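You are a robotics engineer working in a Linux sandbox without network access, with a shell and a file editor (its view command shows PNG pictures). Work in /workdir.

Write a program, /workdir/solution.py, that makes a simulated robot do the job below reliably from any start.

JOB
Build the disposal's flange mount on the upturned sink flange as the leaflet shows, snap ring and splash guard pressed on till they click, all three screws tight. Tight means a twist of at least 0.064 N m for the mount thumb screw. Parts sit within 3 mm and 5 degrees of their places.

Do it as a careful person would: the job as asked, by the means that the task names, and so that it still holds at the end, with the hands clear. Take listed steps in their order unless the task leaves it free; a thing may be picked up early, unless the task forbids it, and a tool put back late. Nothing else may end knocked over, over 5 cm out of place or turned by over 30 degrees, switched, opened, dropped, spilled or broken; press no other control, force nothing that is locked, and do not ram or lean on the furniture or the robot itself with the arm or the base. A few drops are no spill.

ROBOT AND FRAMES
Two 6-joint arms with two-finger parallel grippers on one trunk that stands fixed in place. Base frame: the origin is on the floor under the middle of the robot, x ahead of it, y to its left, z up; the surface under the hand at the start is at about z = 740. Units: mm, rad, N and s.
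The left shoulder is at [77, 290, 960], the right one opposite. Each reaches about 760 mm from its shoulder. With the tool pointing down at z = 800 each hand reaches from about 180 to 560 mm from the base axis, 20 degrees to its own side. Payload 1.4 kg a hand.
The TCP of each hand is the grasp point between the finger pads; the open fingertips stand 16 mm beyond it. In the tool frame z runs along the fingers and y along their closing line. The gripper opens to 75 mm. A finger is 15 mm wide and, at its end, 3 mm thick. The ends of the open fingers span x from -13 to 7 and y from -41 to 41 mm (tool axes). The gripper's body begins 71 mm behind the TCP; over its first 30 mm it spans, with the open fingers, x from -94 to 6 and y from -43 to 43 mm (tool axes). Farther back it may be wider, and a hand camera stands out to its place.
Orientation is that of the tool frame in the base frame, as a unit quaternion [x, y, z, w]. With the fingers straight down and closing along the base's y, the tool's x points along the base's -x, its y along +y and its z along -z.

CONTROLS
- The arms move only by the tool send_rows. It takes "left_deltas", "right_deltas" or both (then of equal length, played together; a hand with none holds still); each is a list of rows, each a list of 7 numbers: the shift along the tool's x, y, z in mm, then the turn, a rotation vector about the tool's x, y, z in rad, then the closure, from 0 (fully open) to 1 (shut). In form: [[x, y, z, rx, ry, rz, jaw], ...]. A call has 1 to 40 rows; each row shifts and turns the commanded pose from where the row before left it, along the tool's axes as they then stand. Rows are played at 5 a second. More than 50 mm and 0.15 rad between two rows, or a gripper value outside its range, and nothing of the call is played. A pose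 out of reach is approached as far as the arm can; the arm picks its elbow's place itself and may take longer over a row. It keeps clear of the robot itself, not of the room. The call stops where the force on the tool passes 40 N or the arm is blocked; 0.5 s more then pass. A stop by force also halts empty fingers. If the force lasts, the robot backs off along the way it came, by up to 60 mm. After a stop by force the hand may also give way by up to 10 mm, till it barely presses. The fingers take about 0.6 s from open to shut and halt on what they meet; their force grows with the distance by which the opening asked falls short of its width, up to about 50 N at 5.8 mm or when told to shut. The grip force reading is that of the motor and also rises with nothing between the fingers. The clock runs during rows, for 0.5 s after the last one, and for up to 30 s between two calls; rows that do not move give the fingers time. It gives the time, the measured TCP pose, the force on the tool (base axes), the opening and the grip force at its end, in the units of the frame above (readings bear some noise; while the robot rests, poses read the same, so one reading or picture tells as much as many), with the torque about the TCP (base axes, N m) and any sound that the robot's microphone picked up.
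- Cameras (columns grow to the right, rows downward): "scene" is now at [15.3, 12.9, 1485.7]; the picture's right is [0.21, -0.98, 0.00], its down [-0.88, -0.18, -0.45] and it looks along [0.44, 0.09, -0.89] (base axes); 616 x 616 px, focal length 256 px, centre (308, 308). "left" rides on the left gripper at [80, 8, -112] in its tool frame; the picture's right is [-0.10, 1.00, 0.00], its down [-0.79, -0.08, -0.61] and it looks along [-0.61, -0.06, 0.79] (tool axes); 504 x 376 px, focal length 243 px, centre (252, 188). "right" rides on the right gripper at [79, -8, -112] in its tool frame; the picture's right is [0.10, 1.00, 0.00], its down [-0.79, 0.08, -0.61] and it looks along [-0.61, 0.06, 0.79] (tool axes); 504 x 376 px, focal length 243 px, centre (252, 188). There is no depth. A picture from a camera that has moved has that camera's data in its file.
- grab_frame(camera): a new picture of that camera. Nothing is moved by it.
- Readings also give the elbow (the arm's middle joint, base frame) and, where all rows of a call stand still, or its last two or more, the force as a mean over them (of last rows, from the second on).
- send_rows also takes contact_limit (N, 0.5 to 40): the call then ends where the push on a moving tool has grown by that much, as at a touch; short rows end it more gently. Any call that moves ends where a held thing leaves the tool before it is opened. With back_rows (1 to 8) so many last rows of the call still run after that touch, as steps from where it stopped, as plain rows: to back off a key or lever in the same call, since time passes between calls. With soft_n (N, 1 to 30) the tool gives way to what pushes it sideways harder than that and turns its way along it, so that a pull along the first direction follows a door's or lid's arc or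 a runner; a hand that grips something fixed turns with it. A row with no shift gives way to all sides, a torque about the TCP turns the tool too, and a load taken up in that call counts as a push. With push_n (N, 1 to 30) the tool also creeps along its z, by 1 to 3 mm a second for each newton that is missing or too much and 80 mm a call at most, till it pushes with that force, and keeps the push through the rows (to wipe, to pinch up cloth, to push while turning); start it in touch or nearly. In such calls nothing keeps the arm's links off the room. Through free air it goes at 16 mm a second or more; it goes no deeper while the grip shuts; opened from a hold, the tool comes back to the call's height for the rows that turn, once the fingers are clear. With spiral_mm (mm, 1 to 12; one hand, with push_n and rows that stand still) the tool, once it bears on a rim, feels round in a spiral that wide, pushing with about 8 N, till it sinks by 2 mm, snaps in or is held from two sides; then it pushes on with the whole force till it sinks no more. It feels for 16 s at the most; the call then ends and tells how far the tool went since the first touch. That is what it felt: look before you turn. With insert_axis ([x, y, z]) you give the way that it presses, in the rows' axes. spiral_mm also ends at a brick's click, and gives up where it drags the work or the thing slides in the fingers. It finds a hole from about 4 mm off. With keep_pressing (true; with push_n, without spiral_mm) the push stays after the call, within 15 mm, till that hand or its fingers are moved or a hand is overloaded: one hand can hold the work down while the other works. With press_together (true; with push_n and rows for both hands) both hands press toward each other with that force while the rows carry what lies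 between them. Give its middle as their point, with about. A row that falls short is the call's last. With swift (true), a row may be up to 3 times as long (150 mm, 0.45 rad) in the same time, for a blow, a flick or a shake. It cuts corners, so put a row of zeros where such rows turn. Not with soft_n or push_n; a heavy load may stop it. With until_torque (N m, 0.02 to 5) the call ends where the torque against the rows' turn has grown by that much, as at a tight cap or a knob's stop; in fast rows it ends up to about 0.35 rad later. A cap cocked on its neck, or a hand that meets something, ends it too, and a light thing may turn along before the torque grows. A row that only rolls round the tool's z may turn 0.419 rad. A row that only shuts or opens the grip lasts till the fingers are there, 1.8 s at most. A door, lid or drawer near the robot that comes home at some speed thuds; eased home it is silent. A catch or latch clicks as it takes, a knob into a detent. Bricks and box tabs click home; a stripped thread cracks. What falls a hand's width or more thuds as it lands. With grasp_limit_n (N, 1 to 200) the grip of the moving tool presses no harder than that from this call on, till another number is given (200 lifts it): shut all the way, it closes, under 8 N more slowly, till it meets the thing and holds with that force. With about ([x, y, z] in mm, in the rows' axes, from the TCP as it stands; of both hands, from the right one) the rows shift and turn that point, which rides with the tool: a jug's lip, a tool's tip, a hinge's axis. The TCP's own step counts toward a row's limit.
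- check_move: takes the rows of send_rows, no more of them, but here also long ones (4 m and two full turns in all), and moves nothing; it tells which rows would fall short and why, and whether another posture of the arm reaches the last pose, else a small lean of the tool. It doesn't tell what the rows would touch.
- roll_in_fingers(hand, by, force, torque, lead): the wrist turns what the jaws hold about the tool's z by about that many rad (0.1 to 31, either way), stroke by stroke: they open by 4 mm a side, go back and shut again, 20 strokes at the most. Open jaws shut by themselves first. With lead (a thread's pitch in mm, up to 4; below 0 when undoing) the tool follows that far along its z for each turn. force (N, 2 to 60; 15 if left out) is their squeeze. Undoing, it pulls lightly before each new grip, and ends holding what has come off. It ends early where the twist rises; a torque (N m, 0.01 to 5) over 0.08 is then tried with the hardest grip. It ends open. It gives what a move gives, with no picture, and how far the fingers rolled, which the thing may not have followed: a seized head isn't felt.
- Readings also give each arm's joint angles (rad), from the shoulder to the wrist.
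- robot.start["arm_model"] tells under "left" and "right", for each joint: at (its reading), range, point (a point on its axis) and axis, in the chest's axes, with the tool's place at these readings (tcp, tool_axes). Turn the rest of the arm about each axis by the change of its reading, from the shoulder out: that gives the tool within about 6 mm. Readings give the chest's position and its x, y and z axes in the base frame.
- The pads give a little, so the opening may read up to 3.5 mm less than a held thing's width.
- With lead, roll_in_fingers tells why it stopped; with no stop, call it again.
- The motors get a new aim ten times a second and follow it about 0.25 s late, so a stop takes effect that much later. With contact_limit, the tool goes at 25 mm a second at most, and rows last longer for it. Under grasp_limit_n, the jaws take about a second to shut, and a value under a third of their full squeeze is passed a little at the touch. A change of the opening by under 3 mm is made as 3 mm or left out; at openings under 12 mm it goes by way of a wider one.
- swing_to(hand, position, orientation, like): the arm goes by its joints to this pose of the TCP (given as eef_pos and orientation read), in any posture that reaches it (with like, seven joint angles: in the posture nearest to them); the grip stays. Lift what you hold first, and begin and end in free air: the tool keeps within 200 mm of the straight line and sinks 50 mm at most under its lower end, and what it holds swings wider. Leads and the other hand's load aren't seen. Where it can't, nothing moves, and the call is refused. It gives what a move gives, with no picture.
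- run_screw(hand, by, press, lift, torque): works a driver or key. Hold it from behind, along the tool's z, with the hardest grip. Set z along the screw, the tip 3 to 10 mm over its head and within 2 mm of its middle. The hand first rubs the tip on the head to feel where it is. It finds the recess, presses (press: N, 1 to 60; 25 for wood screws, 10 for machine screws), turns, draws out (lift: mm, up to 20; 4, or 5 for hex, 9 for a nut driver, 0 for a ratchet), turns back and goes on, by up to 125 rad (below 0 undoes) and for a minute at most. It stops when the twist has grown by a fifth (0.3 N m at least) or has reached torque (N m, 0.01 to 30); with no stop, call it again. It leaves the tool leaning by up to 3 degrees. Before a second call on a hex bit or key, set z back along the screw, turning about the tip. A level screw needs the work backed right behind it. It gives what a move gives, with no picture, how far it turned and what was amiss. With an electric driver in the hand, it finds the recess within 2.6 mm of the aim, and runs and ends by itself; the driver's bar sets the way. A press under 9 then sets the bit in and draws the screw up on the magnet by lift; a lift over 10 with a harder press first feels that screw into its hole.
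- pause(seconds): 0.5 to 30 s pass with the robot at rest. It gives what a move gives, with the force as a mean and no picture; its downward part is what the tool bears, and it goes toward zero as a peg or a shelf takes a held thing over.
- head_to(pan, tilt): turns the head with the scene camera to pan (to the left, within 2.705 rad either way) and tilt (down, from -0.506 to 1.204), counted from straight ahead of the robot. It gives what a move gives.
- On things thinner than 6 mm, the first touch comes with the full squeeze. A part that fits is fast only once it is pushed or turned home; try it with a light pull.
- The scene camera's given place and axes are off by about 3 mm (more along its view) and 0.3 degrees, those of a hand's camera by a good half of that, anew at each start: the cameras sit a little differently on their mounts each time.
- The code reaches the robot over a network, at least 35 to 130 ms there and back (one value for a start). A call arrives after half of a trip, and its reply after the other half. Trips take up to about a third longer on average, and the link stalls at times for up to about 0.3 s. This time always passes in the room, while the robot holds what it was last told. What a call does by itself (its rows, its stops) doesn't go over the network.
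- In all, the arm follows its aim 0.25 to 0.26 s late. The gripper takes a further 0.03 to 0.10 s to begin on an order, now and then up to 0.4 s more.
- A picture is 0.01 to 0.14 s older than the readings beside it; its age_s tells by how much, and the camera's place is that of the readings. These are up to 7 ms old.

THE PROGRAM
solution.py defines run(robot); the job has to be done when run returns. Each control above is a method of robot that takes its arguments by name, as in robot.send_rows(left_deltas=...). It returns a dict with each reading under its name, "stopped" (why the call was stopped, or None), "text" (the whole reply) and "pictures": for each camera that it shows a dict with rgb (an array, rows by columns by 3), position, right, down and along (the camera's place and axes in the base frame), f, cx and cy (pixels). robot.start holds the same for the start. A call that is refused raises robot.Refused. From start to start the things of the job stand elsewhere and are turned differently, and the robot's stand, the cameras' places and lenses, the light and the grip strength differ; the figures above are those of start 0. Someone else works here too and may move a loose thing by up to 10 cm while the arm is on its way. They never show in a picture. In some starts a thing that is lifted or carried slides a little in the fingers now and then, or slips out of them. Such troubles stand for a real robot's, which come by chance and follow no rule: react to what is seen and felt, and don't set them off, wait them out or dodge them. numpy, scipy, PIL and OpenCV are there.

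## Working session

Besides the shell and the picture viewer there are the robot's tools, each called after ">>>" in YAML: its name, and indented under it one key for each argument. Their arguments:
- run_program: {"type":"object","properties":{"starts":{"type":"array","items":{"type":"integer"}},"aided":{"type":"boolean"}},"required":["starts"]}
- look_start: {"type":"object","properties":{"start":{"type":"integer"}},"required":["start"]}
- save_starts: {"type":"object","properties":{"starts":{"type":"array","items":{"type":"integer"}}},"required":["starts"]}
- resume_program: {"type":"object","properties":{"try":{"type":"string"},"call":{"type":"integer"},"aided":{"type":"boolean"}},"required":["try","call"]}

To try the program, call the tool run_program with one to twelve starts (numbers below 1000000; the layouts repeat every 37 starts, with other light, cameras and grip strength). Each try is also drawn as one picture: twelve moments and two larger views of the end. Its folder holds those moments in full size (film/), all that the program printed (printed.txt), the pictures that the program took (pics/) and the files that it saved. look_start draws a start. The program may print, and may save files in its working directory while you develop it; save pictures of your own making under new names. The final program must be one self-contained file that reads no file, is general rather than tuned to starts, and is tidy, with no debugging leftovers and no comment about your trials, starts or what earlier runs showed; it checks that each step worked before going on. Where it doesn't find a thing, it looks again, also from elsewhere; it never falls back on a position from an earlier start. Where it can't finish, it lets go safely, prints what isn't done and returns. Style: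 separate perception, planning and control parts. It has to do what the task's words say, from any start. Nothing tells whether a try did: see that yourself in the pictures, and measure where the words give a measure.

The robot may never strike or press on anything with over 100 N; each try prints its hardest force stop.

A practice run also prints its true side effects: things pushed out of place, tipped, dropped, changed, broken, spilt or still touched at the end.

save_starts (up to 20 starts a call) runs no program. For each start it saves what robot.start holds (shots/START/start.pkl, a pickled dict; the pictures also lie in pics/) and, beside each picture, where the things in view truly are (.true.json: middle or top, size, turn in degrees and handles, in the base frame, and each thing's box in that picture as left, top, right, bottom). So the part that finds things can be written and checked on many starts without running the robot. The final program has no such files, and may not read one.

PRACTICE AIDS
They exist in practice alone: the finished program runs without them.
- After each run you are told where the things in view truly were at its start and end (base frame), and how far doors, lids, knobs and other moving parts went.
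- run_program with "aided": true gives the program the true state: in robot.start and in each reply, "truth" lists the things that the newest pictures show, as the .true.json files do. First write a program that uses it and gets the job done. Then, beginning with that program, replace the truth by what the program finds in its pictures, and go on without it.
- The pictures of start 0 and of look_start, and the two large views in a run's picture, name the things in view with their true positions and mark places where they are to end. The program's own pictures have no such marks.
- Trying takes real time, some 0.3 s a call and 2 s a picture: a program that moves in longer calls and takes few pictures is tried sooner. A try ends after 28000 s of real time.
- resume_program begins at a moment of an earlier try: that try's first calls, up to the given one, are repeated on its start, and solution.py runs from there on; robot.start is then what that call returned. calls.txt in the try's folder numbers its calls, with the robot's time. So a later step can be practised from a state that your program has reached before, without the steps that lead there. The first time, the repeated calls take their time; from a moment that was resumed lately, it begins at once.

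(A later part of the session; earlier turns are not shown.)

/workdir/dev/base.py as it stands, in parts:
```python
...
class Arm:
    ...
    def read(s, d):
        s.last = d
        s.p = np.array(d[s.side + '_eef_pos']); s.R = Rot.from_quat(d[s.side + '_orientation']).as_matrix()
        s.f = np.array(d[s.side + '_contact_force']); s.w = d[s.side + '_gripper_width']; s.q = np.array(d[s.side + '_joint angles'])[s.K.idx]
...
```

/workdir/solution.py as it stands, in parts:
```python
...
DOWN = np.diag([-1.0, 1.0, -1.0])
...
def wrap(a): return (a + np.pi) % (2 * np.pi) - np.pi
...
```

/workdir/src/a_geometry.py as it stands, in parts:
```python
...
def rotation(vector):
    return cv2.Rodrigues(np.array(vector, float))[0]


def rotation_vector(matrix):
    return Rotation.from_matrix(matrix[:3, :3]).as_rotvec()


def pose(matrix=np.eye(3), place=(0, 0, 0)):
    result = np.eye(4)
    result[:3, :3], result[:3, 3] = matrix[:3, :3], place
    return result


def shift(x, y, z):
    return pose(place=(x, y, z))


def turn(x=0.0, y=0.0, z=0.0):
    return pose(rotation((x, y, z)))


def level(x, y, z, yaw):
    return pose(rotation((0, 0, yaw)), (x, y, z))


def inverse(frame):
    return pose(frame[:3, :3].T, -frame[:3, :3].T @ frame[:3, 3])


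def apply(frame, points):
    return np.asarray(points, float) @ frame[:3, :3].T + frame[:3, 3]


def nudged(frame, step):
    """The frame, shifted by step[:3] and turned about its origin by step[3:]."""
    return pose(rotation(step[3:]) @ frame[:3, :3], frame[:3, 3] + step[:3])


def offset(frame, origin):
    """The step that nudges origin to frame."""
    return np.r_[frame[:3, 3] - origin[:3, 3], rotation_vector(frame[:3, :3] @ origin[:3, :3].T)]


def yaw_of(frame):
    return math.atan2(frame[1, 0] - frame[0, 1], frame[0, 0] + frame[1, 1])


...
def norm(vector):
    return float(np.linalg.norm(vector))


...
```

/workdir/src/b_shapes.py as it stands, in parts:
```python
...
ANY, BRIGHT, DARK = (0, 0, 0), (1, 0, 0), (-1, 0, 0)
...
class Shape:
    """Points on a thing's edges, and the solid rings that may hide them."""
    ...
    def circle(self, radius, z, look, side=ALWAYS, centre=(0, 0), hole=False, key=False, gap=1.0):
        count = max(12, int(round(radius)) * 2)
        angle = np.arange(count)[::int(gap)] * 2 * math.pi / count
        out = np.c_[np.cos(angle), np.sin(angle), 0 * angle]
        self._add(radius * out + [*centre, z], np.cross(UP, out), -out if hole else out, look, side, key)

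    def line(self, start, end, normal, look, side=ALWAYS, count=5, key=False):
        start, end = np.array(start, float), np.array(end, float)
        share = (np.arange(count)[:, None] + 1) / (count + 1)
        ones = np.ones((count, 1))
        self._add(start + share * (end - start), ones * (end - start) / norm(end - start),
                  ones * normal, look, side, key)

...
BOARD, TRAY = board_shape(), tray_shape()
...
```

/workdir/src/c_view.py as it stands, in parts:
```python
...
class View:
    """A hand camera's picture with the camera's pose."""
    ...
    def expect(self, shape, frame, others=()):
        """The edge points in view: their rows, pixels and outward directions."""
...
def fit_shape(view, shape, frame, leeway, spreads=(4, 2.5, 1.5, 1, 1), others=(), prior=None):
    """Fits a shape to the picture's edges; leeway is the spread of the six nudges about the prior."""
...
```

View /workdir/m.png

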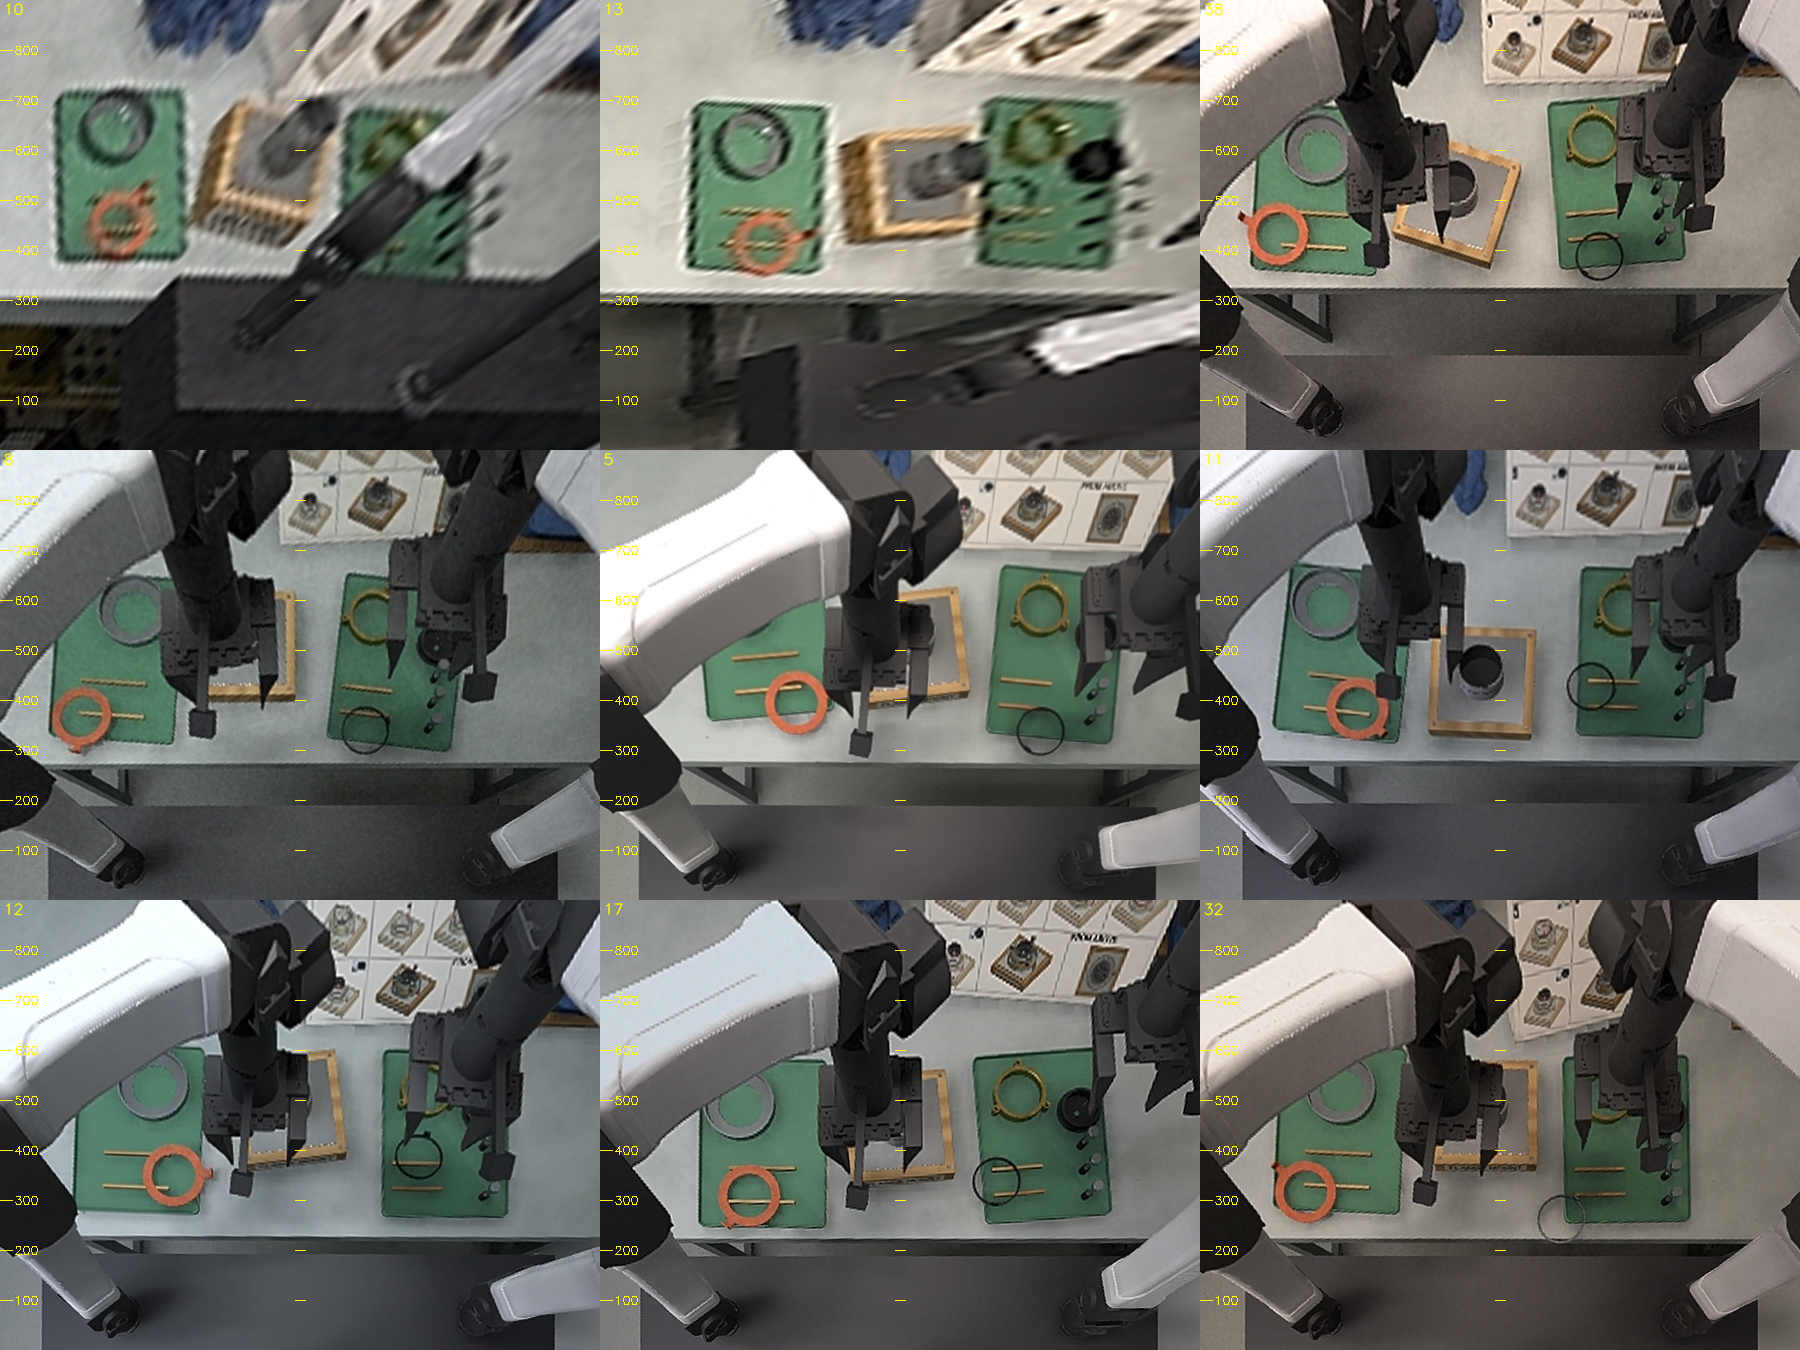

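```bash
cd /workdir; cat >> src/b_shapes.py <<'E'


def finger_shape(opening):
    shape = Shape()
    for sign in (-1, 1):
        def at(x, y, z):
            return x, sign * (opening / 2 + y), z
        shape.line(at(6.6, 2.08, 14), at(6.4, 6.21, -8), (0, sign, 0), DARK, count=12)
        shape.line(at(6.6, 7.34, -14), at(6.6, 20.35, -45), (0, sign, 0), DARK, count=12)
        shape.line(at(-16.3, -0.28, 0), at(-44, 1.67, -30), (0, -sign, 0), DARK, count=12)
        shape.line(at(4.6, 0.3, 16.4), at(4.6, 2.2, 16.4), (0.8, 0, 0.6), DARK, count=3)
    return shape
E
cat > src/g_arm.py <<'E'


# ======================================================================
# Planning: the arm's model
# ======================================================================

def twist(axis, point, angle):
    matrix = rotation(axis * angle)
    return pose(matrix, point - matrix @ point)


class Kinematics:
    """One arm as its motors read it: a turret, three joints in a plane, and a wrist."""

    def __init__(self, model, chest):
        self.moving = [i for i, axis in enumerate(model["axis"]) if norm(axis) > 0.5]
        self.rest, self.limits, points, axes = (np.array(model[k], float)[self.moving]
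                                                for k in ("at", "range", "point", "axis"))
        self.points, self.axes = points + chest, axes / np.linalg.norm(axes, axis=1, keepdims=True)
        self.tool = pose(Rotation.from_matrix(np.array(model["tool_axes"]).T).as_matrix(),
                         np.array(model["tcp"]) + chest)
        self.base = self.points[0]
        along = np.linalg.lstsq(np.c_[self.axes[4], -self.axes[5]], self.points[5] - self.points[4], rcond=None)[0]
        wrist = self.points[4] + along[0] * self.axes[4]
        self.wrist = apply(inverse(self.tool), wrist)
        self.ahead = np.cross(self.axes[1], UP)
        chain = np.diff([*self.points[:4], wrist], axis=0)
        self.links = chain @ self.ahead + 1j * chain[:, 2]

    def forward(self, joints):
        """The tool's pose, and a point on each joint's axis with that axis."""
        frame, points, axes = np.eye(4), [], []
        for point, axis, angle in zip(self.points, self.axes, joints - self.rest):
            points.append(apply(frame, point))
            axes.append(frame[:3, :3] @ axis)
            frame = frame @ twist(axis, point, angle)
        return frame @ self.tool, np.array(points), np.array(axes)

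    def solve(self, target):
        """The joint angles for a pose with the elbow up, or None beyond the arm's length."""
        wrist = apply(target, self.wrist) - self.base
        heading = math.atan2(wrist[1], wrist[0])
        ahead = np.array([math.cos(heading), math.sin(heading), 0])
        pointing, resting = target[:3, 2], self.tool[:3, 2]
        pitch = -np.angle(complex(pointing @ ahead, pointing[2]) / complex(resting @ self.ahead, resting[2]))
        span = complex(wrist @ ahead, wrist[2]) - self.links[0] - self.links[3] * np.exp(-1j * pitch)
        upper, fore, length = abs(self.links[1]), abs(self.links[2]), abs(span)
        if not 30 < length < upper + fore - 0.01:
            return None
        raised = np.angle(span) + math.acos((upper ** 2 + length ** 2 - fore ** 2) / (2 * upper * length))
        shoulder = -wrap(raised - np.angle(self.links[1]))
        elbow = -wrap(np.angle((span - upper * np.exp(1j * raised)) / self.links[2])) - shoulder
        turret = wrap(heading - math.atan2(self.ahead[1], self.ahead[0])) * self.axes[0, 2]
        left = rotation(self.axes[1] * -pitch) @ rotation(self.axes[0] * -turret) @ target[:3, :3]
        swing = math.atan2(np.cross(resting, left[:, 2]) @ self.axes[4], resting @ left[:, 2])
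        roll = rotation_vector(rotation(self.axes[4] * -swing) @ left @ self.tool[:3, :3].T) @ self.axes[5]
        joints = self.rest + [turret, shoulder, elbow, pitch - shoulder - elbow, swing, roll]
        joints[5] = wrap(joints[5])
        return joints

    def margin(self, joints):
        """How far the joints are from their limits and the elbow from being straight."""
        if joints is None:
            return -1.0
        return min((joints - self.limits[:, 0]).min(), (self.limits[:, 1] - joints).min(), joints[2] - 0.3)


class Calibration:
    """Learns where the tool truly is from pictures of things that lie level at a known height.

    Unknown are the joints' zeros, the wrist's sag, the shoulder's pose and the camera's mount,
    and for each labelled thing its place and turn on the table.
    """

    SPREAD = np.array([0.005, 0.02, 0.02, 0.05, 0.05, 0.025, 0.007, 0.007,
                       3, 3, 5, 0.008, 0.012, 0.002, 0.6, 0.6, 0.8, 0.002, 0.002, 0.002])
    EXPECTED = np.array([0, 0.018, -0.01, 0, 0, 0, 0.011, 0.019, 0, 0, 0, 0, -0.012, 0, 0, 0, 0, 0, 0, 0])
    SLACK = np.array([0.0033, 0.0005, 0, 0.0002, 0.0008, 0.0008])
    NOISE = np.diag(np.array([0.8, 0.8, 1.2, 0.003, 0.003, 0.003]) ** 2)

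    def __init__(self, kinematics, mount):
        self.kinematics, self.mount = kinematics, mount
        self.values, self.sightings, self.places = self.EXPECTED.copy(), [], {}

    def _model(self, joints, strain):
        tool, points, axes = self.kinematics.forward(joints)
        weight = np.cross(apply(tool, (-35, 0, -100)) - points[3:5], (0, 0, -0.01))
        load = (weight * axes[3:5]).sum(1)
        angles = self.values[:6] - self.SLACK * strain
        angles[3:5] += self.values[6:8] * load
        error = shift(*self.values[8:11]) @ twist(self.values[11:14], points[0], 1.0)
        for axis, point, angle in zip(axes, points, angles):
            error = error @ twist(axis, point, angle)
        return error @ tool, points, axes, load

    def tool(self, joints, strain=0.0):
        """The tool's true pose; strain is the way, from -1 to 1, that each motor last pulled."""
        return self._model(joints, strain)[0]

    def camera(self, tool):
        return tool @ nudged(self.mount, self.values[14:20])

    def joints_for(self, target, strain=0.0, guess=None):
        joints = self.kinematics.solve(target) if guess is None else guess
        for _ in range(3):
            if joints is None:
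                return None
            joints = self.kinematics.solve(
                self.kinematics.forward(joints)[0] @ inverse(self.tool(joints, strain)) @ target)
        return joints

    def learn(self, joints, strain, camera, fit, height, label):
        covariance = 3 * np.linalg.inv(fit.information + 1e-4 * np.eye(6)) + self.NOISE
        self.places.setdefault(label, level(*fit.frame[:2, 3], height, yaw_of(fit.frame)))
        self.sightings.append((joints, strain, inverse(camera) @ fit.frame, np.linalg.inv(covariance), label))
        for robust in (False, True, True):
            self._improve(robust)

    def _improve(self, robust):
        labels, count = list(self.places), len(self.values)
        size = count + 3 * len(labels)
        normal, pull = 1e-6 * np.eye(size), np.zeros(size)
        normal[:count, :count] += np.diag(1 / self.SPREAD ** 2)
        pull[:count] = (self.EXPECTED - self.values) / self.SPREAD ** 2
        for joints, strain, seen, weight, label in self.sightings:
            tool, points, axes, load = self._model(joints, strain)
            camera = self.camera(tool)
            frame = camera @ seen
            miss, place = offset(frame, self.places[label]), frame[:3, 3]
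            slope, column = np.zeros((6, size)), count + 3 * labels.index(label)
            slope[:, :6] = np.c_[np.cross(axes, place - points), axes].T
            slope[:, 6:8] = slope[:, 3:5] * load
            for first, basis, pivot in ((8, np.eye(3), points[0]), (14, tool[:3, :3].T, camera[:3, 3])):
                slope[:3, first:first + 3] = basis.T
                slope[:, first + 3:first + 6] = np.c_[np.cross(basis, place - pivot), basis].T
            slope[[0, 1, 5], [column, column + 1, column + 2]] = -1
            if robust:
                weight = weight / (1 + miss @ weight @ miss / 20)
            normal += slope.T @ weight @ slope
            pull -= slope.T @ weight @ miss
        step = np.linalg.solve(normal, pull)
        self.values = self.values + step[:count]
        for label, (x, y, yaw) in zip(labels, step[count:].reshape(-1, 3)):
            self.places[label] = nudged(self.places[label], np.array([x, y, 0, 0, 0, yaw]))
E
cat > src/k_hand.py <<'E'


# ======================================================================
# Control: one hand
# ======================================================================

class Trouble(Exception):
    """A step did not work."""


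class Hand:
    """Moves one tool to true poses, allowing for the arm's errors and friction."""

    def __init__(self, robot, side):
        self.robot, self.side = robot, side
        self.kinematics = Kinematics(robot.start["arm_model"][side], np.array(robot.start["chest position"]))
        self._read(robot.start)
        self.aim, self.closure = self.reading, 1 - min(self.opening, 75) / 75
        self.way = np.zeros(6)
        self.lag = {sign: np.array([4.5, 11, 9, 6, 8, 7]) / 1000 for sign in (-1, 1)}
        picture = robot.start["pictures"][side]
        axes = Rotation.from_matrix(np.c_[picture["right"], picture["down"], picture["along"]]).as_matrix()
        self.calibration = Calibration(self.kinematics, inverse(self.reading) @ pose(axes, picture["position"]))

    def _read(self, reply):
        self.reply = reply
        self.reading = pose(Rotation.from_quat(reply[self.side + "_orientation"]).as_matrix(),
                            reply[self.side + "_eef_pos"])
        self.opening = reply[self.side + "_gripper_width"]
        self.force = np.array(reply[self.side + "_contact_force"])
        self.joints = self.kinematics.solve(self.reading)
        if self.joints is None:
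            self.joints = np.array(reply[self.side + "_joint angles"])[self.kinematics.moving]

    @property
    def tool(self):
        return self.calibration.tool(self.joints, self.way)

    def look(self):
        picture = self.robot.grab_frame(camera=self.side)["pictures"][self.side]
        return View(picture, self.calibration.camera(self.tool), self.side, self.opening)

    def margin(self, target):
        return self.kinematics.margin(self.calibration.joints_for(target, guess=self.joints))

    def joints_for(self, target):
        joints = self.calibration.joints_for(target, self.way, self.joints)
        if self.kinematics.margin(joints) < 0:
            raise Trouble(f"the {self.side} hand cannot reach {target[:3, 3].round()}")
        return joints

    def send(self, aims, rest=0, **options):
        """Plays rows through these aims, which are poses as the motors read them."""
        rows, last = [], self.aim
        for aim in aims:
            step = inverse(last) @ aim
            parts = max(1, math.ceil(norm(step[:3, 3]) / 45), math.ceil(norm(rotation_vector(step)) / 0.14))
            start, change = last, offset(aim, last)
            for part in range(1, parts + 1):
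                point = nudged(start, change * part / parts)
                step, last = inverse(last) @ point, point
                rows.append([*map(float, step[:3, 3]), *map(float, rotation_vector(step)), float(self.closure)])
        rows += [[0, 0, 0, 0, 0, 0, float(self.closure)]] * rest
        for first in range(0, len(rows), 40):
            self._read(self.robot.send_rows(**{self.side + "_deltas": rows[first:first + 40]}, **options))
            if self.reply["stopped"] or "out of reach" in self.reply["text"]:
                self.aim = self.reading
                return False
        self.aim = last
        return True

    def _lead(self):
        return np.where(self.way > 0, self.lag[1], self.lag[-1]) * self.way

    def follow(self, path, rest=1, **options):
        """Moves through joint angles, each motor leading by what its friction takes."""
        aims, turning, travelled = [], self.joints.copy(), np.zeros(6)
        for joints in path:
            change = joints - turning
            onward = change * self.way > 0
            back = ~onward & (np.abs(change) > 0.002)
            travelled = np.where(back, 0, travelled) + np.abs(change) * (onward | back)
            self.way = np.where(back, np.sign(change), self.way)
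            turning = np.where(onward | back, joints, turning)
            aims.append(self.kinematics.forward(joints + self._lead())[0])
        arrived = self.send(aims, rest, **options)
        return arrived, travelled

    def steps_to(self, target, stride=25.0, start=None):
        start = self.tool if start is None else start
        change = offset(target, start)
        count = max(1, math.ceil(norm(change[:3]) / stride), math.ceil(norm(change[3:]) * 250 / stride))
        return [self.joints_for(nudged(start, change * k / count)) for k in range(1, count + 1)]

    def move(self, target, stride=25.0, **options):
        """Goes straight to a pose; tells whether it was not stopped."""
        return self.follow(self.steps_to(target, stride), **options)[0]

    def swing(self, target, stride=25.0):
        """Goes to a pose by the joints, never sinking under the lower end."""
        start, goal, first = self.joints, self.joints_for(target), self.tool
        count = max(1, math.ceil(norm(target[:3, 3] - first[:3, 3]) / stride),
                    math.ceil(np.abs(goal - start).max() * 250 / stride))
        path = []
        for k in range(1, count + 1):
            joints = start + (goal - start) * k / count
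            frame = self.calibration.tool(joints)
            frame[2, 3] = max(frame[2, 3], min(first[2, 3], target[2, 3]))
            lifted = self.calibration.joints_for(frame, guess=joints)
            path.append(lifted if self.kinematics.margin(lifted) > 0 and k < count else joints)
        if not self.follow(path)[0]:
            raise Trouble(f"the {self.side} hand was stopped on its way")

    def travel(self, target, height):
        """Goes up to a clear height, across, and down to a pose."""
        def raised(frame):
            return shift(0, 0, max(0.0, height - frame[2, 3])) @ frame
        if self.tool[2, 3] < height - 5:
            self.move(raised(self.tool))
        self.swing(raised(target))
        if target[2, 3] < height:
            self.move(target)

    def settle(self, target, tolerance=0.5, run_up=15.0, tries=5, point=(0, 0, 0)):
        """Comes down on a pose again and again, till the given point of the tool stops on its mark."""
        above = self.joints_for(shift(0, 0, run_up) @ target)
        change = self.joints_for(target) - above
        way = np.where(np.abs(change) > 0.004, np.sign(change), [1, 1, -1, -1, 1, 1])
        goal = self.calibration.joints_for(target, way, self.joints)
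        start = goal - way * np.maximum(np.abs(change), [0.012, 0.025, 0.025, 0.02, 0.02, 0.02])
        for attempt in range(tries):
            self.follow([self.joints_for(shift(0, 0, run_up / 2) @ self.tool), start - 0.004 * way], rest=1)
            self.way = way
            self.send([self.kinematics.forward(start + (goal - start) * k / 3 + self._lead())[0] for k in range(4)], 1)
            short = np.clip((goal - self.joints) * way, -0.03, 0.03)
            miss = apply(self.tool, point) - apply(target, point)
            LOG('   settle', attempt, 'short', (short * 1000).round(1), 'way', way, 'lead', (self._lead() * 1000).round(1), 'miss', miss, 'f', self.force)
            for sign in (-1, 1):
                self.lag[sign] += short * (way == sign) * (1.0 if attempt == 0 else 0.7)
            if norm(miss[:2]) < tolerance and abs(miss[2]) < 2 * tolerance:
                return True
        return False

    def grip(self, opening, **options):
        self.closure = 1 - opening / 75
        self.send([], 1, **options)
E
cat > dev/devtools.py <<'E'
import pickle, sys, os
np.set_printoptions(precision=2, suppress=True, linewidth=200)
_out = open('out.txt', 'w')
def LOG(*a): print(*a, file=_out); _out.flush()
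def truth(d, name): return [t for t in d['truth'] if t['name'] == name]
ORIGIN = {'upturned sink flange': (0, 0, -37), 'mounting ring tray': (0, 0, -11), 'backup ring tray': (0, 0, -6), 'mounting ring': (0, -6.5, -8), 'backup ring': (0, 0, -6),
          'fiber gasket': (-8, 0, -8), 'snap ring': (-1, 0, -7.5), 'splash guard': (0, 0, -10.5), 'mount thumb screw': (0, 0, -25.5)}
def true_frame(t): return level(*t['centre'], t['yaw'] * DEG) @ shift(*ORIGIN[t['name']])
def fmt(T): return '[%.1f %.1f %.1f | yaw %.1f tilt %.1f,%.1f]' % (*T[:3, 3], yaw_of(T if T[2, 2] > 0 else T @ DOWN) / DEG, *(T[:2, 2] * np.sign(T[2, 2]) / DEG))
class Spy:
    """counts calls, logs texts, keeps truth and pictures"""
    def __init__(s, robot): s.r = robot; s.start = robot.start; s.Refused = robot.Refused; s.n = 0; s.truth = None; s.npic = 0; s.clock = 0
    def __getattr__(s, k):
        def call(**kw):
            s.n += 1
            d = getattr(s.r, k)(**kw)
            if k == 'grab_frame': s.truth = d.get('truth'); s.pic = list(d['pictures'].values())[0]; s.npic += 1
            else:
                s.clock = d.get('clock', s.clock)
                extra = [l for l in d['text'].split('\n') if not l.startswith(('clock', 'left_', 'right_', 'chest', 'head pan', 'left joints allow', 'right joints allow'))]
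                if extra or d['stopped']: LOG('   [%d t=%.0f %s %s]' % (s.n, s.clock, k, {a: b for a, b in kw.items() if 'deltas' not in a}), d['stopped'], extra)
            return d
        return call
def save_view(robot, view, name, items=()):
    im = cv2.resize(robot.pic['rgb'], None, fx=2, fy=2, interpolation=cv2.INTER_CUBIC)
    for shape, frame, *o in items:
        rows, px, out = view.expect(shape, frame, *o)
        for (u, v), r in zip(px, rows): cv2.circle(im, (int((u * 2 - .5) * 16), int((v * 2 - .5) * 16)), 12, (255, 0, 255) if not r[13] else (0, 255, 255), -1, cv2.LINE_AA, 4)
    cv2.imwrite('v%04d_%s.jpg' % (robot.n, name), im[::-1, ::-1, ::-1], [cv2.IMWRITE_JPEG_QUALITY, 92])
E
cat > dev/x0.py <<'E'
def gaze(point, yaw, pitch, dist, side, ang=20, roll=0):
    R = turn(z=yaw * DEG) @ turn(y=-pitch * DEG) @ turn(x=roll * DEG) @ DOWN
    ray = R[:3, :3] @ [-math.sin(ang * DEG), 0, math.cos(ang * DEG)]
    return pose(R, np.array(point) - dist * ray - R[:3, :3] @ [80, 0, -112])
def rough(view, shape, guess, leeway, reach=24, step=12, **k):
    g = np.arange(-reach, reach + 1, step)
    f = max((fit_shape(view, shape, nudged(guess, np.r_[dx, dy, 0, 0, 0, 0]), leeway, (6, 4, 2.5, 1.5), **k) for dx in g for dy in g), key=lambda f: f.support * f.count ** .5)
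    return fit_shape(view, shape, f.frame, leeway, (2.5, 1.5, 1, 1), prior=pose(guess, [*f.frame[:2, 3], guess[2, 3]]), **k)
def fingers(h):
    v = h.look(); v.blocked[:] = False
    f = fit_shape(v, finger_shape(h.opening), h.tool, [2, 2, 2, .002, .002, .002], (6, 4, 2.5, 1.5, 1, 1))
    h.calibration.mount = inverse(f.frame) @ v.camera
    LOG(h.side, 'fingers', f.support, offset(inverse(h.tool) @ f.frame, np.eye(4)))
def calibrate(robot, h, start):
    fingers(h)
    h.grip(0)
    sgn = 1 if h.side == 'left' else -1
    for name, shape, lst in (('upturned sink flange', BOARD, [(0, 10, 330), (-60, 10, 300), (60, 0, 300), (-sgn * 40, 30, 300), (-sgn * 110, 5, 290)]), ('backup ring tray' if sgn > 0 else 'mounting ring tray', TRAY, [(0, 10, 360), (-70, 0, 350), (70, 0, 350)])):
        g = true_frame(truth(start, name)[0])
        for y, p, d in lst:
            T = gaze(g[:3, 3] + [0, 0, 20], y, p, d, h.side)
            if h.margin(T) < .05 or T[0, 3] < 225: LOG('skip', name, y, p); continue
            h.travel(T, 880); v = h.look()
            f = rough(v, shape, g, [30, 30, 15, .06, .06, .1], 20, 20)
            LOG(h.side, name, 'support %.2f' % f.support, f.count, fmt(f.frame))
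            if f.support > .55: h.calibration.learn(h.joints, h.way, v.camera, f, TABLE, name); g = h.calibration.places[name]
            save_view(robot, v, 'cal', [(shape, f.frame)])
    LOG(h.calibration.values * np.where(Calibration.SPREAD < .1, 1000, 1))
def park(h): h.travel(pose(DOWN, (290, 330 if h.side == 'left' else -330, 960)), 920)
def checkpoint(robot, L, R, name, **more):
    st = {h.side: {k: v for k, v in h.__dict__.items() if k not in ('robot', 'kinematics', 'calibration')} for h in (L, R)}
    for h in (L, R): st[h.side]['cal'] = {k: v for k, v in h.calibration.__dict__.items() if k != 'kinematics'}
    pickle.dump(dict(st=st, n=robot.n, start=robot.start, more=more), open(name + '.pkl', 'wb')); LOG('CHECKPOINT', name, 'call', robot.n)
def restore(robot, path):
    d = pickle.load(open(path, 'rb')); robot.start = d['start']; robot.n = d['n']; hs = []
    for side in ('left', 'right'):
        h = Hand(robot, side); h.calibration.__dict__.update(d['st'][side].pop('cal')); h.__dict__.update(d['st'][side]); hs.append(h)
    return (*hs, d['more'])
E
cat > dev/x1.py <<'E'
def run(robot):
    robot = Spy(robot); L, R = Hand(robot, 'left'), Hand(robot, 'right')
    park(R); calibrate(robot, L, robot.start); park(L); calibrate(robot, R, robot.start); park(R)
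    checkpoint(robot, L, R, 'cal')
    for h, s in ((L, 1), (R, -1)):
        for x, y, yaw in ((330, 280, 0), (450, 200, 40), (400, 60, -60), (520, 300, -90)):
            T = level(x, s * y, 860, s * yaw * DEG) @ DOWN
            h.travel(T, 880); LOG(h.side, 'travel err', offset(h.tool, T)[:3])
            h.settle(T, 0.01, tries=4)
            for k in range(3):
                T = shift(0, 0, -6) @ T; h.move(T, 3); LOG('  down', offset(h.tool, T)[:3])
        park(h)
E
cat > mk.sh <<'E'
#!/bin/sh
cd /workdir; cat src/[a-y]_*.py dev/devtools.py "$@" > solution.py; python3 -m py_compile solution.py && echo built
E
chmod +x mk.sh; ./mk.sh dev/x0.py dev/x1.py
```

```text
built
```

>>> run_program:
  starts: [7]
  aided: true

```text
start 7: the program ran to its end; ended at 244 s after 151 calls; force stops 0; side effects: none; picture: runs/010_start7/film.png
truly, at the start (base frame, mm): upturned sink flange middle [368.0, 29.0, 777.0], turned -78.0 degrees; fiber gasket middle [227.0, 335.0, 760.0], turned 81.0 degrees; backup ring middle [439.0, 296.0, 750.0], turned -92.0 degrees; mounting ring middle [462.0, -207.0, 752.0], turned -89.0 degrees; snap ring middle [329.0, -178.0, 756.0], turned 177.0 degrees; mount thumb screw middle [252.0, -327.0, 773.0], turned -89.0 degrees; mount thumb screw middle [302.0, -326.0, 773.0], turned -89.0 degrees; mount thumb screw middle [352.0, -324.0, 773.0], turned -89.0 degrees; splash guard middle [416.0, -321.0, 754.0], turned -89.0 degrees; backup ring tray middle [364.0, 298.0, 746.0], turned -92.0 degrees; mounting ring tray middle [375.0, -249.0, 751.0], turned -89.0 degrees
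truly, at the end (base frame, mm): upturned sink flange middle [368.0, 29.0, 777.0], turned -78.0 degrees; fiber gasket middle [227.0, 335.0, 760.0], turned 81.0 degrees; backup ring middle [439.0, 296.0, 750.0], turned -92.0 degrees; mounting ring middle [462.0, -207.0, 752.0], turned -89.0 degrees; snap ring middle [329.0, -178.0, 756.0], turned 177.0 degrees; mount thumb screw middle [252.0, -327.0, 773.0], turned -89.0 degrees; mount thumb screw middle [302.0, -326.0, 773.0], turned -89.0 degrees; mount thumb screw middle [352.0, -324.0, 773.0], turned -89.0 degrees; splash guard middle [416.0, -321.0, 754.0], turned -89.0 degrees; backup ring tray middle [364.0, 298.0, 746.0], turned -92.0 degrees; mounting ring tray middle [375.0, -249.0, 751.0], turned -89.0 degrees
```

```bash
cd /workdir; cat runs/010_start7/out.txt | cut -c1-210
```

```text
left fingers 0.9793829024410164 [ 0.27 -0.31  0.31 -0.    0.   -0.  ]
left upturned sink flange support 0.88 208 [364.8 23.8 739.8 | yaw -78.3 tilt 1.2,0.7]
left upturned sink flange support 0.92 203 [372.9 25.8 739.5 | yaw -78.2 tilt -0.3,0.4]
left upturned sink flange support 0.91 197 [372.2 27.8 740.1 | yaw -77.9 tilt 0.1,0.1]
left upturned sink flange support 0.83 177 [374.5 25.9 738.9 | yaw -77.5 tilt -0.5,-0.2]
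left upturned sink flange support 0.93 195 [373.2 27.5 739.8 | yaw -77.0 tilt -0.3,-0.1]
left backup ring tray support 0.99 49 [372.0 301.4 736.6 | yaw -91.2 tilt -0.3,-0.1]
left backup ring tray support 0.91 62 [373.1 298.4 736.7 | yaw -91.1 tilt -0.6,-0.4]
left backup ring tray support 0.91 59 [372.8 300.7 737.5 | yaw -91.0 tilt -1.2,0.4]
[ -0.02  32.14 -16.31 -13.64  17.78  24.48  19.28  17.69  -0.    -0.     5.68  10.48 -13.63   0.     0.78   0.1   -0.42   0.4    1.14  -0.24]
right fingers 0.9192320608102177 [-3.46  0.19 -1.3  -0.   -0.    0.  ]
right upturned sink flange support 0.82 207 [370.6 47.1 743.0 | yaw -75.9 tilt -0.9,-1.9]
skip upturned sink flange -60 10
right upturned sink flange support 0.71 198 [361.6 32.6 739.8 | yaw -75.9 tilt 0.1,0.1]
right upturned sink flange support 0.80 174 [363.5 32.9 741.0 | yaw -75.1 tilt -1.0,0.3]
right upturned sink flange support 0.61 198 [362.4 33.2 740.5 | yaw -76.8 tilt -1.1,-0.9]
right mounting ring tray support 0.96 49 [371.3 -249.6 733.7 | yaw -87.7 tilt 0.4,0.2]
right mounting ring tray support 0.96 59 [373.1 -246.9 737.6 | yaw -88.1 tilt -0.0,0.4]
right mounting ring tray support 0.98 63 [373.0 -246.2 738.2 | yaw -88.1 tilt -0.0,-0.1]
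[  0.    25.55 -11.17  29.72  -3.4   20.95  17.13  19.32  -0.    -0.     3.73 -11.53 -17.41   0.     0.37  -0.3   -0.34  -0.11  -0.23   0.5 ]
CHECKPOINT cal call 37
left travel err [-1.41 -0.53 -0.64]
   settle 0 short [-0.9 -5.8 -0.4  3.1  2.5  2.3] way [ 1.  1.  1. -1.  1.  1.] lead [ 4.5 11.   9.  -6.   8.   7. ] miss [-1.49 -0.41 -1.4 ] f [-0.6  0.3  0.5]
   settle 1 short [-0.8  4.1 -3.7 -6.4  3.7 -1.8] way [ 1.  1.  1. -1.  1.  1.] lead [ 3.6  5.2  8.6 -9.1 10.5  9.3] miss [ 0.54 -0.91  0.11] f [-0.3  0.7  1.3]
   settle 2 short [-3.  -2.9 -3.7 -3.  -5.7 -3.9] way [ 1.  1.  1. -1.  1.  1.] lead [ 3.   8.1  6.  -4.6 13.1  8.1] miss [-0.91  0.07 -1.54] f [ 0.5  0.1 -1.3]
   settle 3 short [6.5 2.7 4.5 2.6 3.7 7.5] way [ 1.  1.  1. -1.  1.  1.] lead [ 0.9  6.   3.4 -2.5  9.   5.3] miss [1.32 1.42 1.62] f [0.2 0.1 1.4]
  down [-0.36  0.33  0.55]
  down [-0.83 -1.46  1.36]
  down [-1.01 -2.21  0.38]
left travel err [-0.13 -1.8   1.85]
   settle 0 short [-0.1  6.6 -0.9 -0.6  1.3  4.8] way [ 1.  1.  1. -1.  1.  1.] lead [ 5.4  7.9  6.5 -4.3 11.7 10.6] miss [ 0.31 -0.16  2.34] f [0.5 0.3 0.6]
   settle 1 short [-1.7 -2.3 -1.6 -2.2 -1.  -9.3] way [ 1.  1.  1. -1.  1.  1.] lead [ 5.3 14.5  5.6 -3.7 13.  15.4] miss [-0.06 -0.72 -1.33] f [0.3 0.6 0. ]
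   settle 2 short [ 0.5 -0.3 -1.6  2.8 -1.8  1.1] way [ 1.  1.  1. -1.  1.  1.] lead [ 4.1 12.8  4.5 -2.2 12.3  8.8] miss [-1.05  0.77 -0.42] f [-0.9  0.2  0.2]
   settle 3 short [ 0.3  4.3 -3.2 -2.4  0.5  0.7] way [ 1.  1.  1. -1.  1.  1.] lead [ 4.5 12.6  3.4 -4.1 11.   9.6] miss [0.02 0.06 0.92] f [-0.5 -0.2  0.5]
  down [ 0.09 -0.04 -0.21]
  down [-0.33 -0.07 -1.36]
  down [ 0.39 -1.72 -1.21]
left travel err [-0.22 -3.34  1.12]
   settle 0 short [-2.2  1.  -1.6  1.2 -0.4 -4.1] way [ 1.  1.  1. -1.  1.  1.] lead [ 4.7 15.7  1.1 -2.4 11.3 10.1] miss [-1.13 -0.38  0.12] f [ 1.5 -0.9  1.3]
   settle 1 short [ 1.3 -5.  12.5  7.2  1.4 -0.6] way [ 1.  1.  1. -1.  1.  1.] lead [ 2.5 16.7 -0.4 -3.6 11.   6. ] miss [ 1.25 -0.55  0.91] f [ 0.1 -0.4  1.3]
   settle 2 short [-2.7 -1.7 -3.3 -5.2 -0.6  0.9] way [ 1.  1.  1. -1.  1.  1.] lead [ 3.4 13.2  8.3 -8.7 11.9  5.6] miss [-0.45 -0.83 -1.59] f [-1.   0.9  0.1]
   settle 3 short [ 2.   5.3 -7.1 -4.   1.1  2.8] way [ 1.  1.  1. -1.  1.  1.] lead [ 1.5 12.   6.  -5.1 11.5  6.2] miss [0.06 0.95 0.48] f [1.9 0.1 1.4]
  down [-0.15 -0.53 -0.41]
  down [-2.95 -2.39 -1.09]
  down [-0.35 -0.59 -0.24]
left travel err [0.95 1.84 1.34]
   settle 0 short [-0.6  0.8 -1.9 -4.4 -2.6 -2.1] way [ 1.  1.  1. -1.  1.  1.] lead [ 2.9 15.7  1.  -2.2 12.3  8.2] miss [ 0.53  0.15 -0.01] f [0.  0.3 1. ]
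   settle 1 short [-1.8 -3.2  4.2  4.6 -0.6  2.5] way [ 1.  1.  1. -1.  1.  1.] lead [ 2.3 16.5 -0.8  2.1  9.7  6.1] miss [-0.13 -0.65 -0.35] f [-0.6  0.7  0.7]
   settle 2 short [ 0.2 -0.4  1.5  3.2  0.7 -1.2] way [ 1.  1.  1. -1.  1.  1.] lead [ 1.1 14.3  2.1 -1.1  9.2  7.8] miss [-0.43  0.05  0.16] f [0.3 0.5 0.7]
   settle 3 short [ 2.1 -4.   6.8  3.8 -0.9  4.9] way [ 1.  1.  1. -1.  1.  1.] lead [ 1.2 14.   3.1 -3.4  9.7  6.9] miss [ 0.84  1.07 -0.03] f [0.9 0.  1.4]
  down [ 0.03 -0.47 -0.15]
  down [ 0.79 -0.7   0.42]
  down [-0.12 -0.82 -1.29]
right travel err [-1.    0.9  -2.67]
   settle 0 short [-0.6 -1.3 -6.7 -8.3  0.1 -0.3] way [ 1.  1.  1. -1.  1.  1.] lead [ 4.5 11.   9.  -6.   8.   7. ] miss [-0.57  0.18 -1.89] f [-0.1 -0.9  0.6]
   settle 1 short [ 2.  -0.9  2.1  6.7  4.5  4.3] way [ 1.  1.  1. -1.  1.  1.] lead [3.9 9.7 2.3 2.3 8.1 6.7] miss [-0.94  0.02  0.45] f [0.6 0.1 0.7]
   settle 2 short [-1.2  5.9 -7.3 -5.6 -2.1 -0.8] way [ 1.  1.  1. -1.  1.  1.] lead [ 5.3  9.   3.8 -2.5 11.2  9.7] miss [-0.7   0.01 -0.09] f [ 0.8 -0.2  1.1]
   settle 3 short [ 0.2 -3.6  4.6  4.8  0.3 -3.5] way [ 1.  1.  1. -1.  1.  1.] lead [ 4.4 13.2 -1.4  1.5  9.7  9.1] miss [0.15 0.21 0.13] f [ 0.1  0.7 -1.3]
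  down [ 0.02 -0.2  -0.52]
  down [-0.07  0.04 -0.96]
  down [ 0.55 -0.33 -1.08]
right travel err [-0.45  0.79  0.95]
   settle 0 short [-3.4  3.9 -3.2 -1.1 -2.9 -1.5] way [ 1.  1.  1. -1.  1.  1.] lead [ 4.6 10.7  1.9 -1.8  9.9  6.7] miss [-0.54  0.89  0.65] f [-0.2  0.3  1.2]
   settle 1 short [ 0.2 -1.7  2.2 -1.3  1.6  2. ] way [ 1.  1.  1. -1.  1.  1.] lead [ 1.2 14.6 -1.4 -0.8  7.   5.2] miss [ 0.75  0.28 -0.14] f [-0.2 -0.3  1.1]
   settle 2 short [-0.3  1.5 -7.7 -6.2 -1.9  1.5] way [ 1.  1.  1. -1.  1.  1.] lead [ 1.4 13.4  0.2  0.2  8.1  6.6] miss [-0.73 -0.32 -1.32] f [-2.1  0.6 -0.2]
   settle 3 short [ 1.4 -4.1  5.5  3.9  1.8 -1.2] way [ 1.  1.  1. -1.  1.  1.] lead [ 1.1 14.4 -5.2  4.5  6.8  7.7] miss [ 0.48 -0.11 -0.22] f [ 0.7 -1.   0.5]
  down [ 0.47 -0.17  1.46]
  down [0.78 0.14 1.54]
  down [0.89 0.34 1.31]
right travel err [-0.36  0.69  2.14]
   settle 0 short [ 2.1  4.7 -0.6 -0.4  8.4  4.2] way [ 1.  1.  1. -1.  1.  1.] lead [ 2.1 11.5 -1.3  1.7  8.1  6.8] miss [0.07 0.6  1.62] f [0.4 0.5 0.6]
   settle 1 short [-1.9 -0.1 -5.3 -0.1 -6.7 -5. ] way [ 1.  1.  1. -1.  1.  1.] lead [ 4.2 16.3 -1.9  2.2 16.5 11. ] miss [-1.17 -1.   -1.02] f [ 2.2  0.4 -0.5]
   settle 2 short [ 1.  -2.2 10.6  6.8  0.6  0.5] way [ 1.  1.  1. -1.  1.  1.] lead [ 2.8 16.2 -5.6  2.3 11.8  7.5] miss [1.07 0.51 1.62] f [ 0.4 -0.3 -0.6]
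   settle 3 short [ -0.5   6.3 -11.3  -9.    2.4   1.7] way [ 1.  1.  1. -1.  1.  1.] lead [ 3.5 14.7  1.9 -2.5 12.2  7.9] miss [-0.71  0.17 -0.28] f [-0.4  0.6  1.3]
  down [-1.81 -1.45 -2.6 ]
  down [-0.81 -0.74 -0.24]
  down [-0.69  0.92  0.13]
right travel err [ 0.58  2.67 -1.7 ]
   settle 0 short [ 2.7 -6.  12.4 10.  -2.2 -1.1] way [ 1.  1.  1. -1.  1.  1.] lead [ 3.2 19.1 -6.1  3.8 13.9  9.1] miss [ 0.44 -1.55  0.57] f [-0.1  0.6  0.5]
   settle 1 short [ -0.6  10.1 -16.2 -12.7   1.2  -0.2] way [ 1.  1.  1. -1.  1.  1.] lead [ 5.9 13.1  6.3 -6.2 11.7  8. ] miss [-0.58  0.42  0.39] f [-0.6  0.4  1. ]
   settle 2 short [-1.8 -1.4  2.6  4.8 -2.2  0. ] way [ 1.  1.  1. -1.  1.  1.] lead [ 5.5 20.2 -5.   2.7 12.5  7.8] miss [-0.54  0.42  0.15] f [-0.7 -0.1  0.5]
   settle 3 short [-0.9 -5.1  3.4  1.6  0.6  0.9] way [ 1.  1.  1. -1.  1.  1.] lead [ 4.2 19.3 -3.1 -0.7 10.9  7.9] miss [ 0.05  0.49 -1.46] f [-1.8 -0.8 -0.1]
  down [-0.73  0.41 -1.85]
  down [ 0.46  0.25 -0.08]
  down [ 0.47  0.76 -0.49]
```

```bash
cd /workdir; python3 - <<'E'
import re
p='src/k_hand.py'; s=open(p).read()
s=s.replace("(1.0 if attempt == 0 else 0.7)","0.4")
s=s.replace("""            LOG('   settle', attempt, 'short', (short * 1000).round(1), 'way', way, 'lead', (self._lead() * 1000).round(1), 'miss', miss, 'f', self.force)""","""            LOG('   settle', attempt, 'miss', miss, 'f', self.force)""")
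open(p,'w').write(s)
E
cat >> dev/x0.py <<'E'
def pinch(radius, azimuth, tips, flip, x=0):
    return turn(z=azimuth) @ shift(radius, 0, tips + 16) @ turn(z=flip * math.pi / 2) @ DOWN @ shift(-x, 0, 0)
def plan(h, part, seats, grasps):
    best = max(((min(h.margin(part @ g), h.margin(shift(0, 0, 100) @ part @ g), h.margin(s @ g), h.margin(shift(0, 0, 80) @ s @ g)), i, j) for i, g in enumerate(grasps) for j, s in enumerate(seats)))
    LOG('plan', best); return grasps[best[1]], seats[best[2]], best[0]
def tlog(robot, *names):
    for t in robot.truth or []:
        if t['name'] in names: LOG('     truth', t['name'], t['centre'], t['yaw'], t['tilt'], t['foot_top_z'])
def pick(robot, h, name, shape, part, g, opening, tilt=.03, **opt):
    h.grip(opening)
    h.travel(shift(0, 0, 70) @ part @ g, 880)
    v = h.look(); f = rough(v, shape, part, [20, 20, 5, tilt, tilt, .2], 12); part = f.frame; LOG(name, 'sup %.2f %.2f' % (f.support, f.key_support), fmt(part)); tlog(robot, name); save_view(robot, v, 'pre', [(shape, part)])
    h.move(shift(0, 0, 25) @ part @ g)
    v = h.look(); f = fit_shape(v, shape, part, [4, 4, 3, tilt, tilt, .1]); part = f.frame; LOG(name, 'sup %.2f %.2f' % (f.support, f.key_support), fmt(part)); save_view(robot, v, 'pre2', [(shape, part)])
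    h.settle(part @ g, 1.0, run_up=22, tries=3)
    v = h.look(); f = fit_shape(v, shape, part, [4, 4, 3, tilt, tilt, .1]); LOG(name, 'before grip', fmt(f.frame), 'err', offset(h.tool, f.frame @ g))
    h.grip(0, **opt); LOG('opening', h.opening, 'grip', h.reply[h.side + '_gripper_force'], 'f', h.force)
    h.move(shift(0, 0, 60) @ h.tool, 10); LOG('lifted opening', h.opening, 'f', h.force)
    return held(robot, h, name, shape, inverse(g))
def held(robot, h, name, shape, rel):
    v = h.look(); f = fit_shape(v, shape, h.tool @ rel, [4, 4, 4, .1, .1, .1], (6, 4, 2.5, 1.5, 1, 1)); r = inverse(h.tool) @ f.frame
    LOG(name, 'held sup %.2f %.2f' % (f.support, f.key_support), fmt(f.frame), 'moved', offset(r, rel) * [1, 1, 1, 57, 57, 57]); tlog(robot, name); save_view(robot, v, 'held', [(shape, f.frame)])
    return r
def both(robot, h, name, shape, rel, board, tag='both'):
    v = h.look(); f = fit_shape(v, shape, h.tool @ rel, [3, 3, 3, .05, .05, .05]); rel2 = inverse(h.tool) @ f.frame
    b = fit_shape(v, BOARD, board, [5, 5, 3, .01, .01, .03], others=[(shape, f.frame)])
    LOG(name, 'sup %.2f %.2f board %.2f %.2f n%d' % (f.support, f.key_support, b.support, b.key_support, b.count), fmt(b.frame), 'rel', fmt(inverse(b.frame) @ f.frame), 'slid', offset(rel2, rel) * [1, 1, 1, 57, 57, 57], 'f', h.force); tlog(robot, name, 'upturned sink flange')
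    save_view(robot, v, tag, [(shape, f.frame), (BOARD, b.frame, [(shape, f.frame)])])
    return rel2, b.frame
def hover(robot, h, name, shape, rel, board, at, tol=.6):
    h.travel(board @ shift(0, 0, 25) @ at @ inverse(rel), 890)
    v = h.look(); board = rough(v, BOARD, board, [20, 20, 3, .01, .01, .1], 0, others=[(shape, h.tool @ rel)]).frame
    for k in range(2):
        rel, board = both(robot, h, name, shape, rel, board)
        h.settle(board @ at @ inverse(rel), tol, tries=6, point=rel[:3, 3])
    return both(robot, h, name, shape, rel, board)
E
cat > dev/x2.py <<'E'
def run(robot):
    robot = Spy(robot); L, R, _ = restore(robot, '/workdir/runs/010_start7/cal.pkl')
    board = L.calibration.places['upturned sink flange']
    for name, shape, seat, grasps, yaws in (('fiber gasket', GASKET, 32, [pinch(74.3, 0, 5, f, 1) for f in (-1, 1)], [0]), ('backup ring', BACKUP_RING, 35, [pinch(66.6, a * DEG, 4.5, f, 1) for f in (-1, 1) for a in range(0, 360, 30)], np.arange(0, 360, 30) * DEG)):
        part = true_frame(truth(robot.start, name)[0])
        g, s, m = plan(L, part, [board @ level(0, 0, seat, y) for y in yaws], grasps)
        if m < .05: g, s, m = plan(L, part, [board @ level(0, 0, seat, y * DEG) for y in range(0, 360, 30)], grasps)
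        yaw = yaw_of(inverse(board) @ s)
        rel = pick(robot, L, name, shape, part, g, 22)
        rel, board = hover(robot, L, name, shape, rel, board, level(0, 0, 77, yaw))
        checkpoint(robot, L, R, 'hover' + name[0], rel=rel, board=board, yaw=yaw)
        for z in (71, 65, 50, seat + 1):
            L.move(board @ level(0, 0, z, yaw) @ inverse(rel), 3, contact_limit=6)
            rel, board = both(robot, L, name, shape, rel, board, 'down')
        L.grip(12); L.move(shift(0, 0, 70) @ L.tool, 10)
        both(robot, L, name, shape, inverse(L.tool) @ board @ level(0, 0, seat, yaw), board, 'done')
    park(L)
    checkpoint(robot, L, R, 'two', board=board)
E
./mk.sh dev/x0.py dev/x2.py; sed -n 35,40p runs/010_start7/calls.txt | cut -c1-150
```

```text
built
35 75.6 s send_rows
36 75.6 s grab_frame
37 78.6 s send_rows
38 80.3 s send_rows
39 81.3 s send_rows
40 82.5 s send_rows
```

>>> resume_program:
  try: "010_start7"
  call: 37
  aided: true

```text
start 7: the program ran to its end; ended at 204 s after 105 calls; force stops 0; side effects: none; picture: runs/011_start7/film.png
truly, at the start (base frame, mm): upturned sink flange middle [368.0, 29.0, 777.0], turned -78.0 degrees; fiber gasket middle [227.0, 335.0, 760.0], turned 81.0 degrees; backup ring middle [439.0, 296.0, 750.0], turned -92.0 degrees; mounting ring middle [462.0, -207.0, 752.0], turned -89.0 degrees; snap ring middle [329.0, -178.0, 756.0], turned 177.0 degrees; mount thumb screw middle [252.0, -327.0, 773.0], turned -89.0 degrees; mount thumb screw middle [302.0, -326.0, 773.0], turned -89.0 degrees; mount thumb screw middle [352.0, -324.0, 773.0], turned -89.0 degrees; splash guard middle [416.0, -321.0, 754.0], turned -89.0 degrees; backup ring tray middle [364.0, 298.0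, 746.0], turned -92.0 degrees; mounting ring tray middle [375.0, -249.0, 751.0], turned -89.0 degrees
truly, at the end (base frame, mm): upturned sink flange middle [368.0, 29.0, 777.0], turned -78.0 degrees; fiber gasket middle [361.0, 35.0, 782.0], turned 132.0 degrees; backup ring middle [368.0, 29.0, 783.0], turned -127.0 degrees; mounting ring middle [462.0, -207.0, 752.0], turned -89.0 degrees; snap ring middle [329.0, -178.0, 756.0], turned 177.0 degrees; mount thumb screw middle [252.0, -327.0, 773.0], turned -89.0 degrees; mount thumb screw middle [302.0, -326.0, 773.0], turned -89.0 degrees; mount thumb screw middle [352.0, -324.0, 773.0], turned -89.0 degrees; splash guard middle [416.0, -321.0, 754.0], turned -89.0 degrees; backup ring tray middle [364.0, 298.0, 746.0], turned -92.0 degrees; mounting ring tray middle [375.0, -249.0, 751.0], turned -89.0 degrees
```

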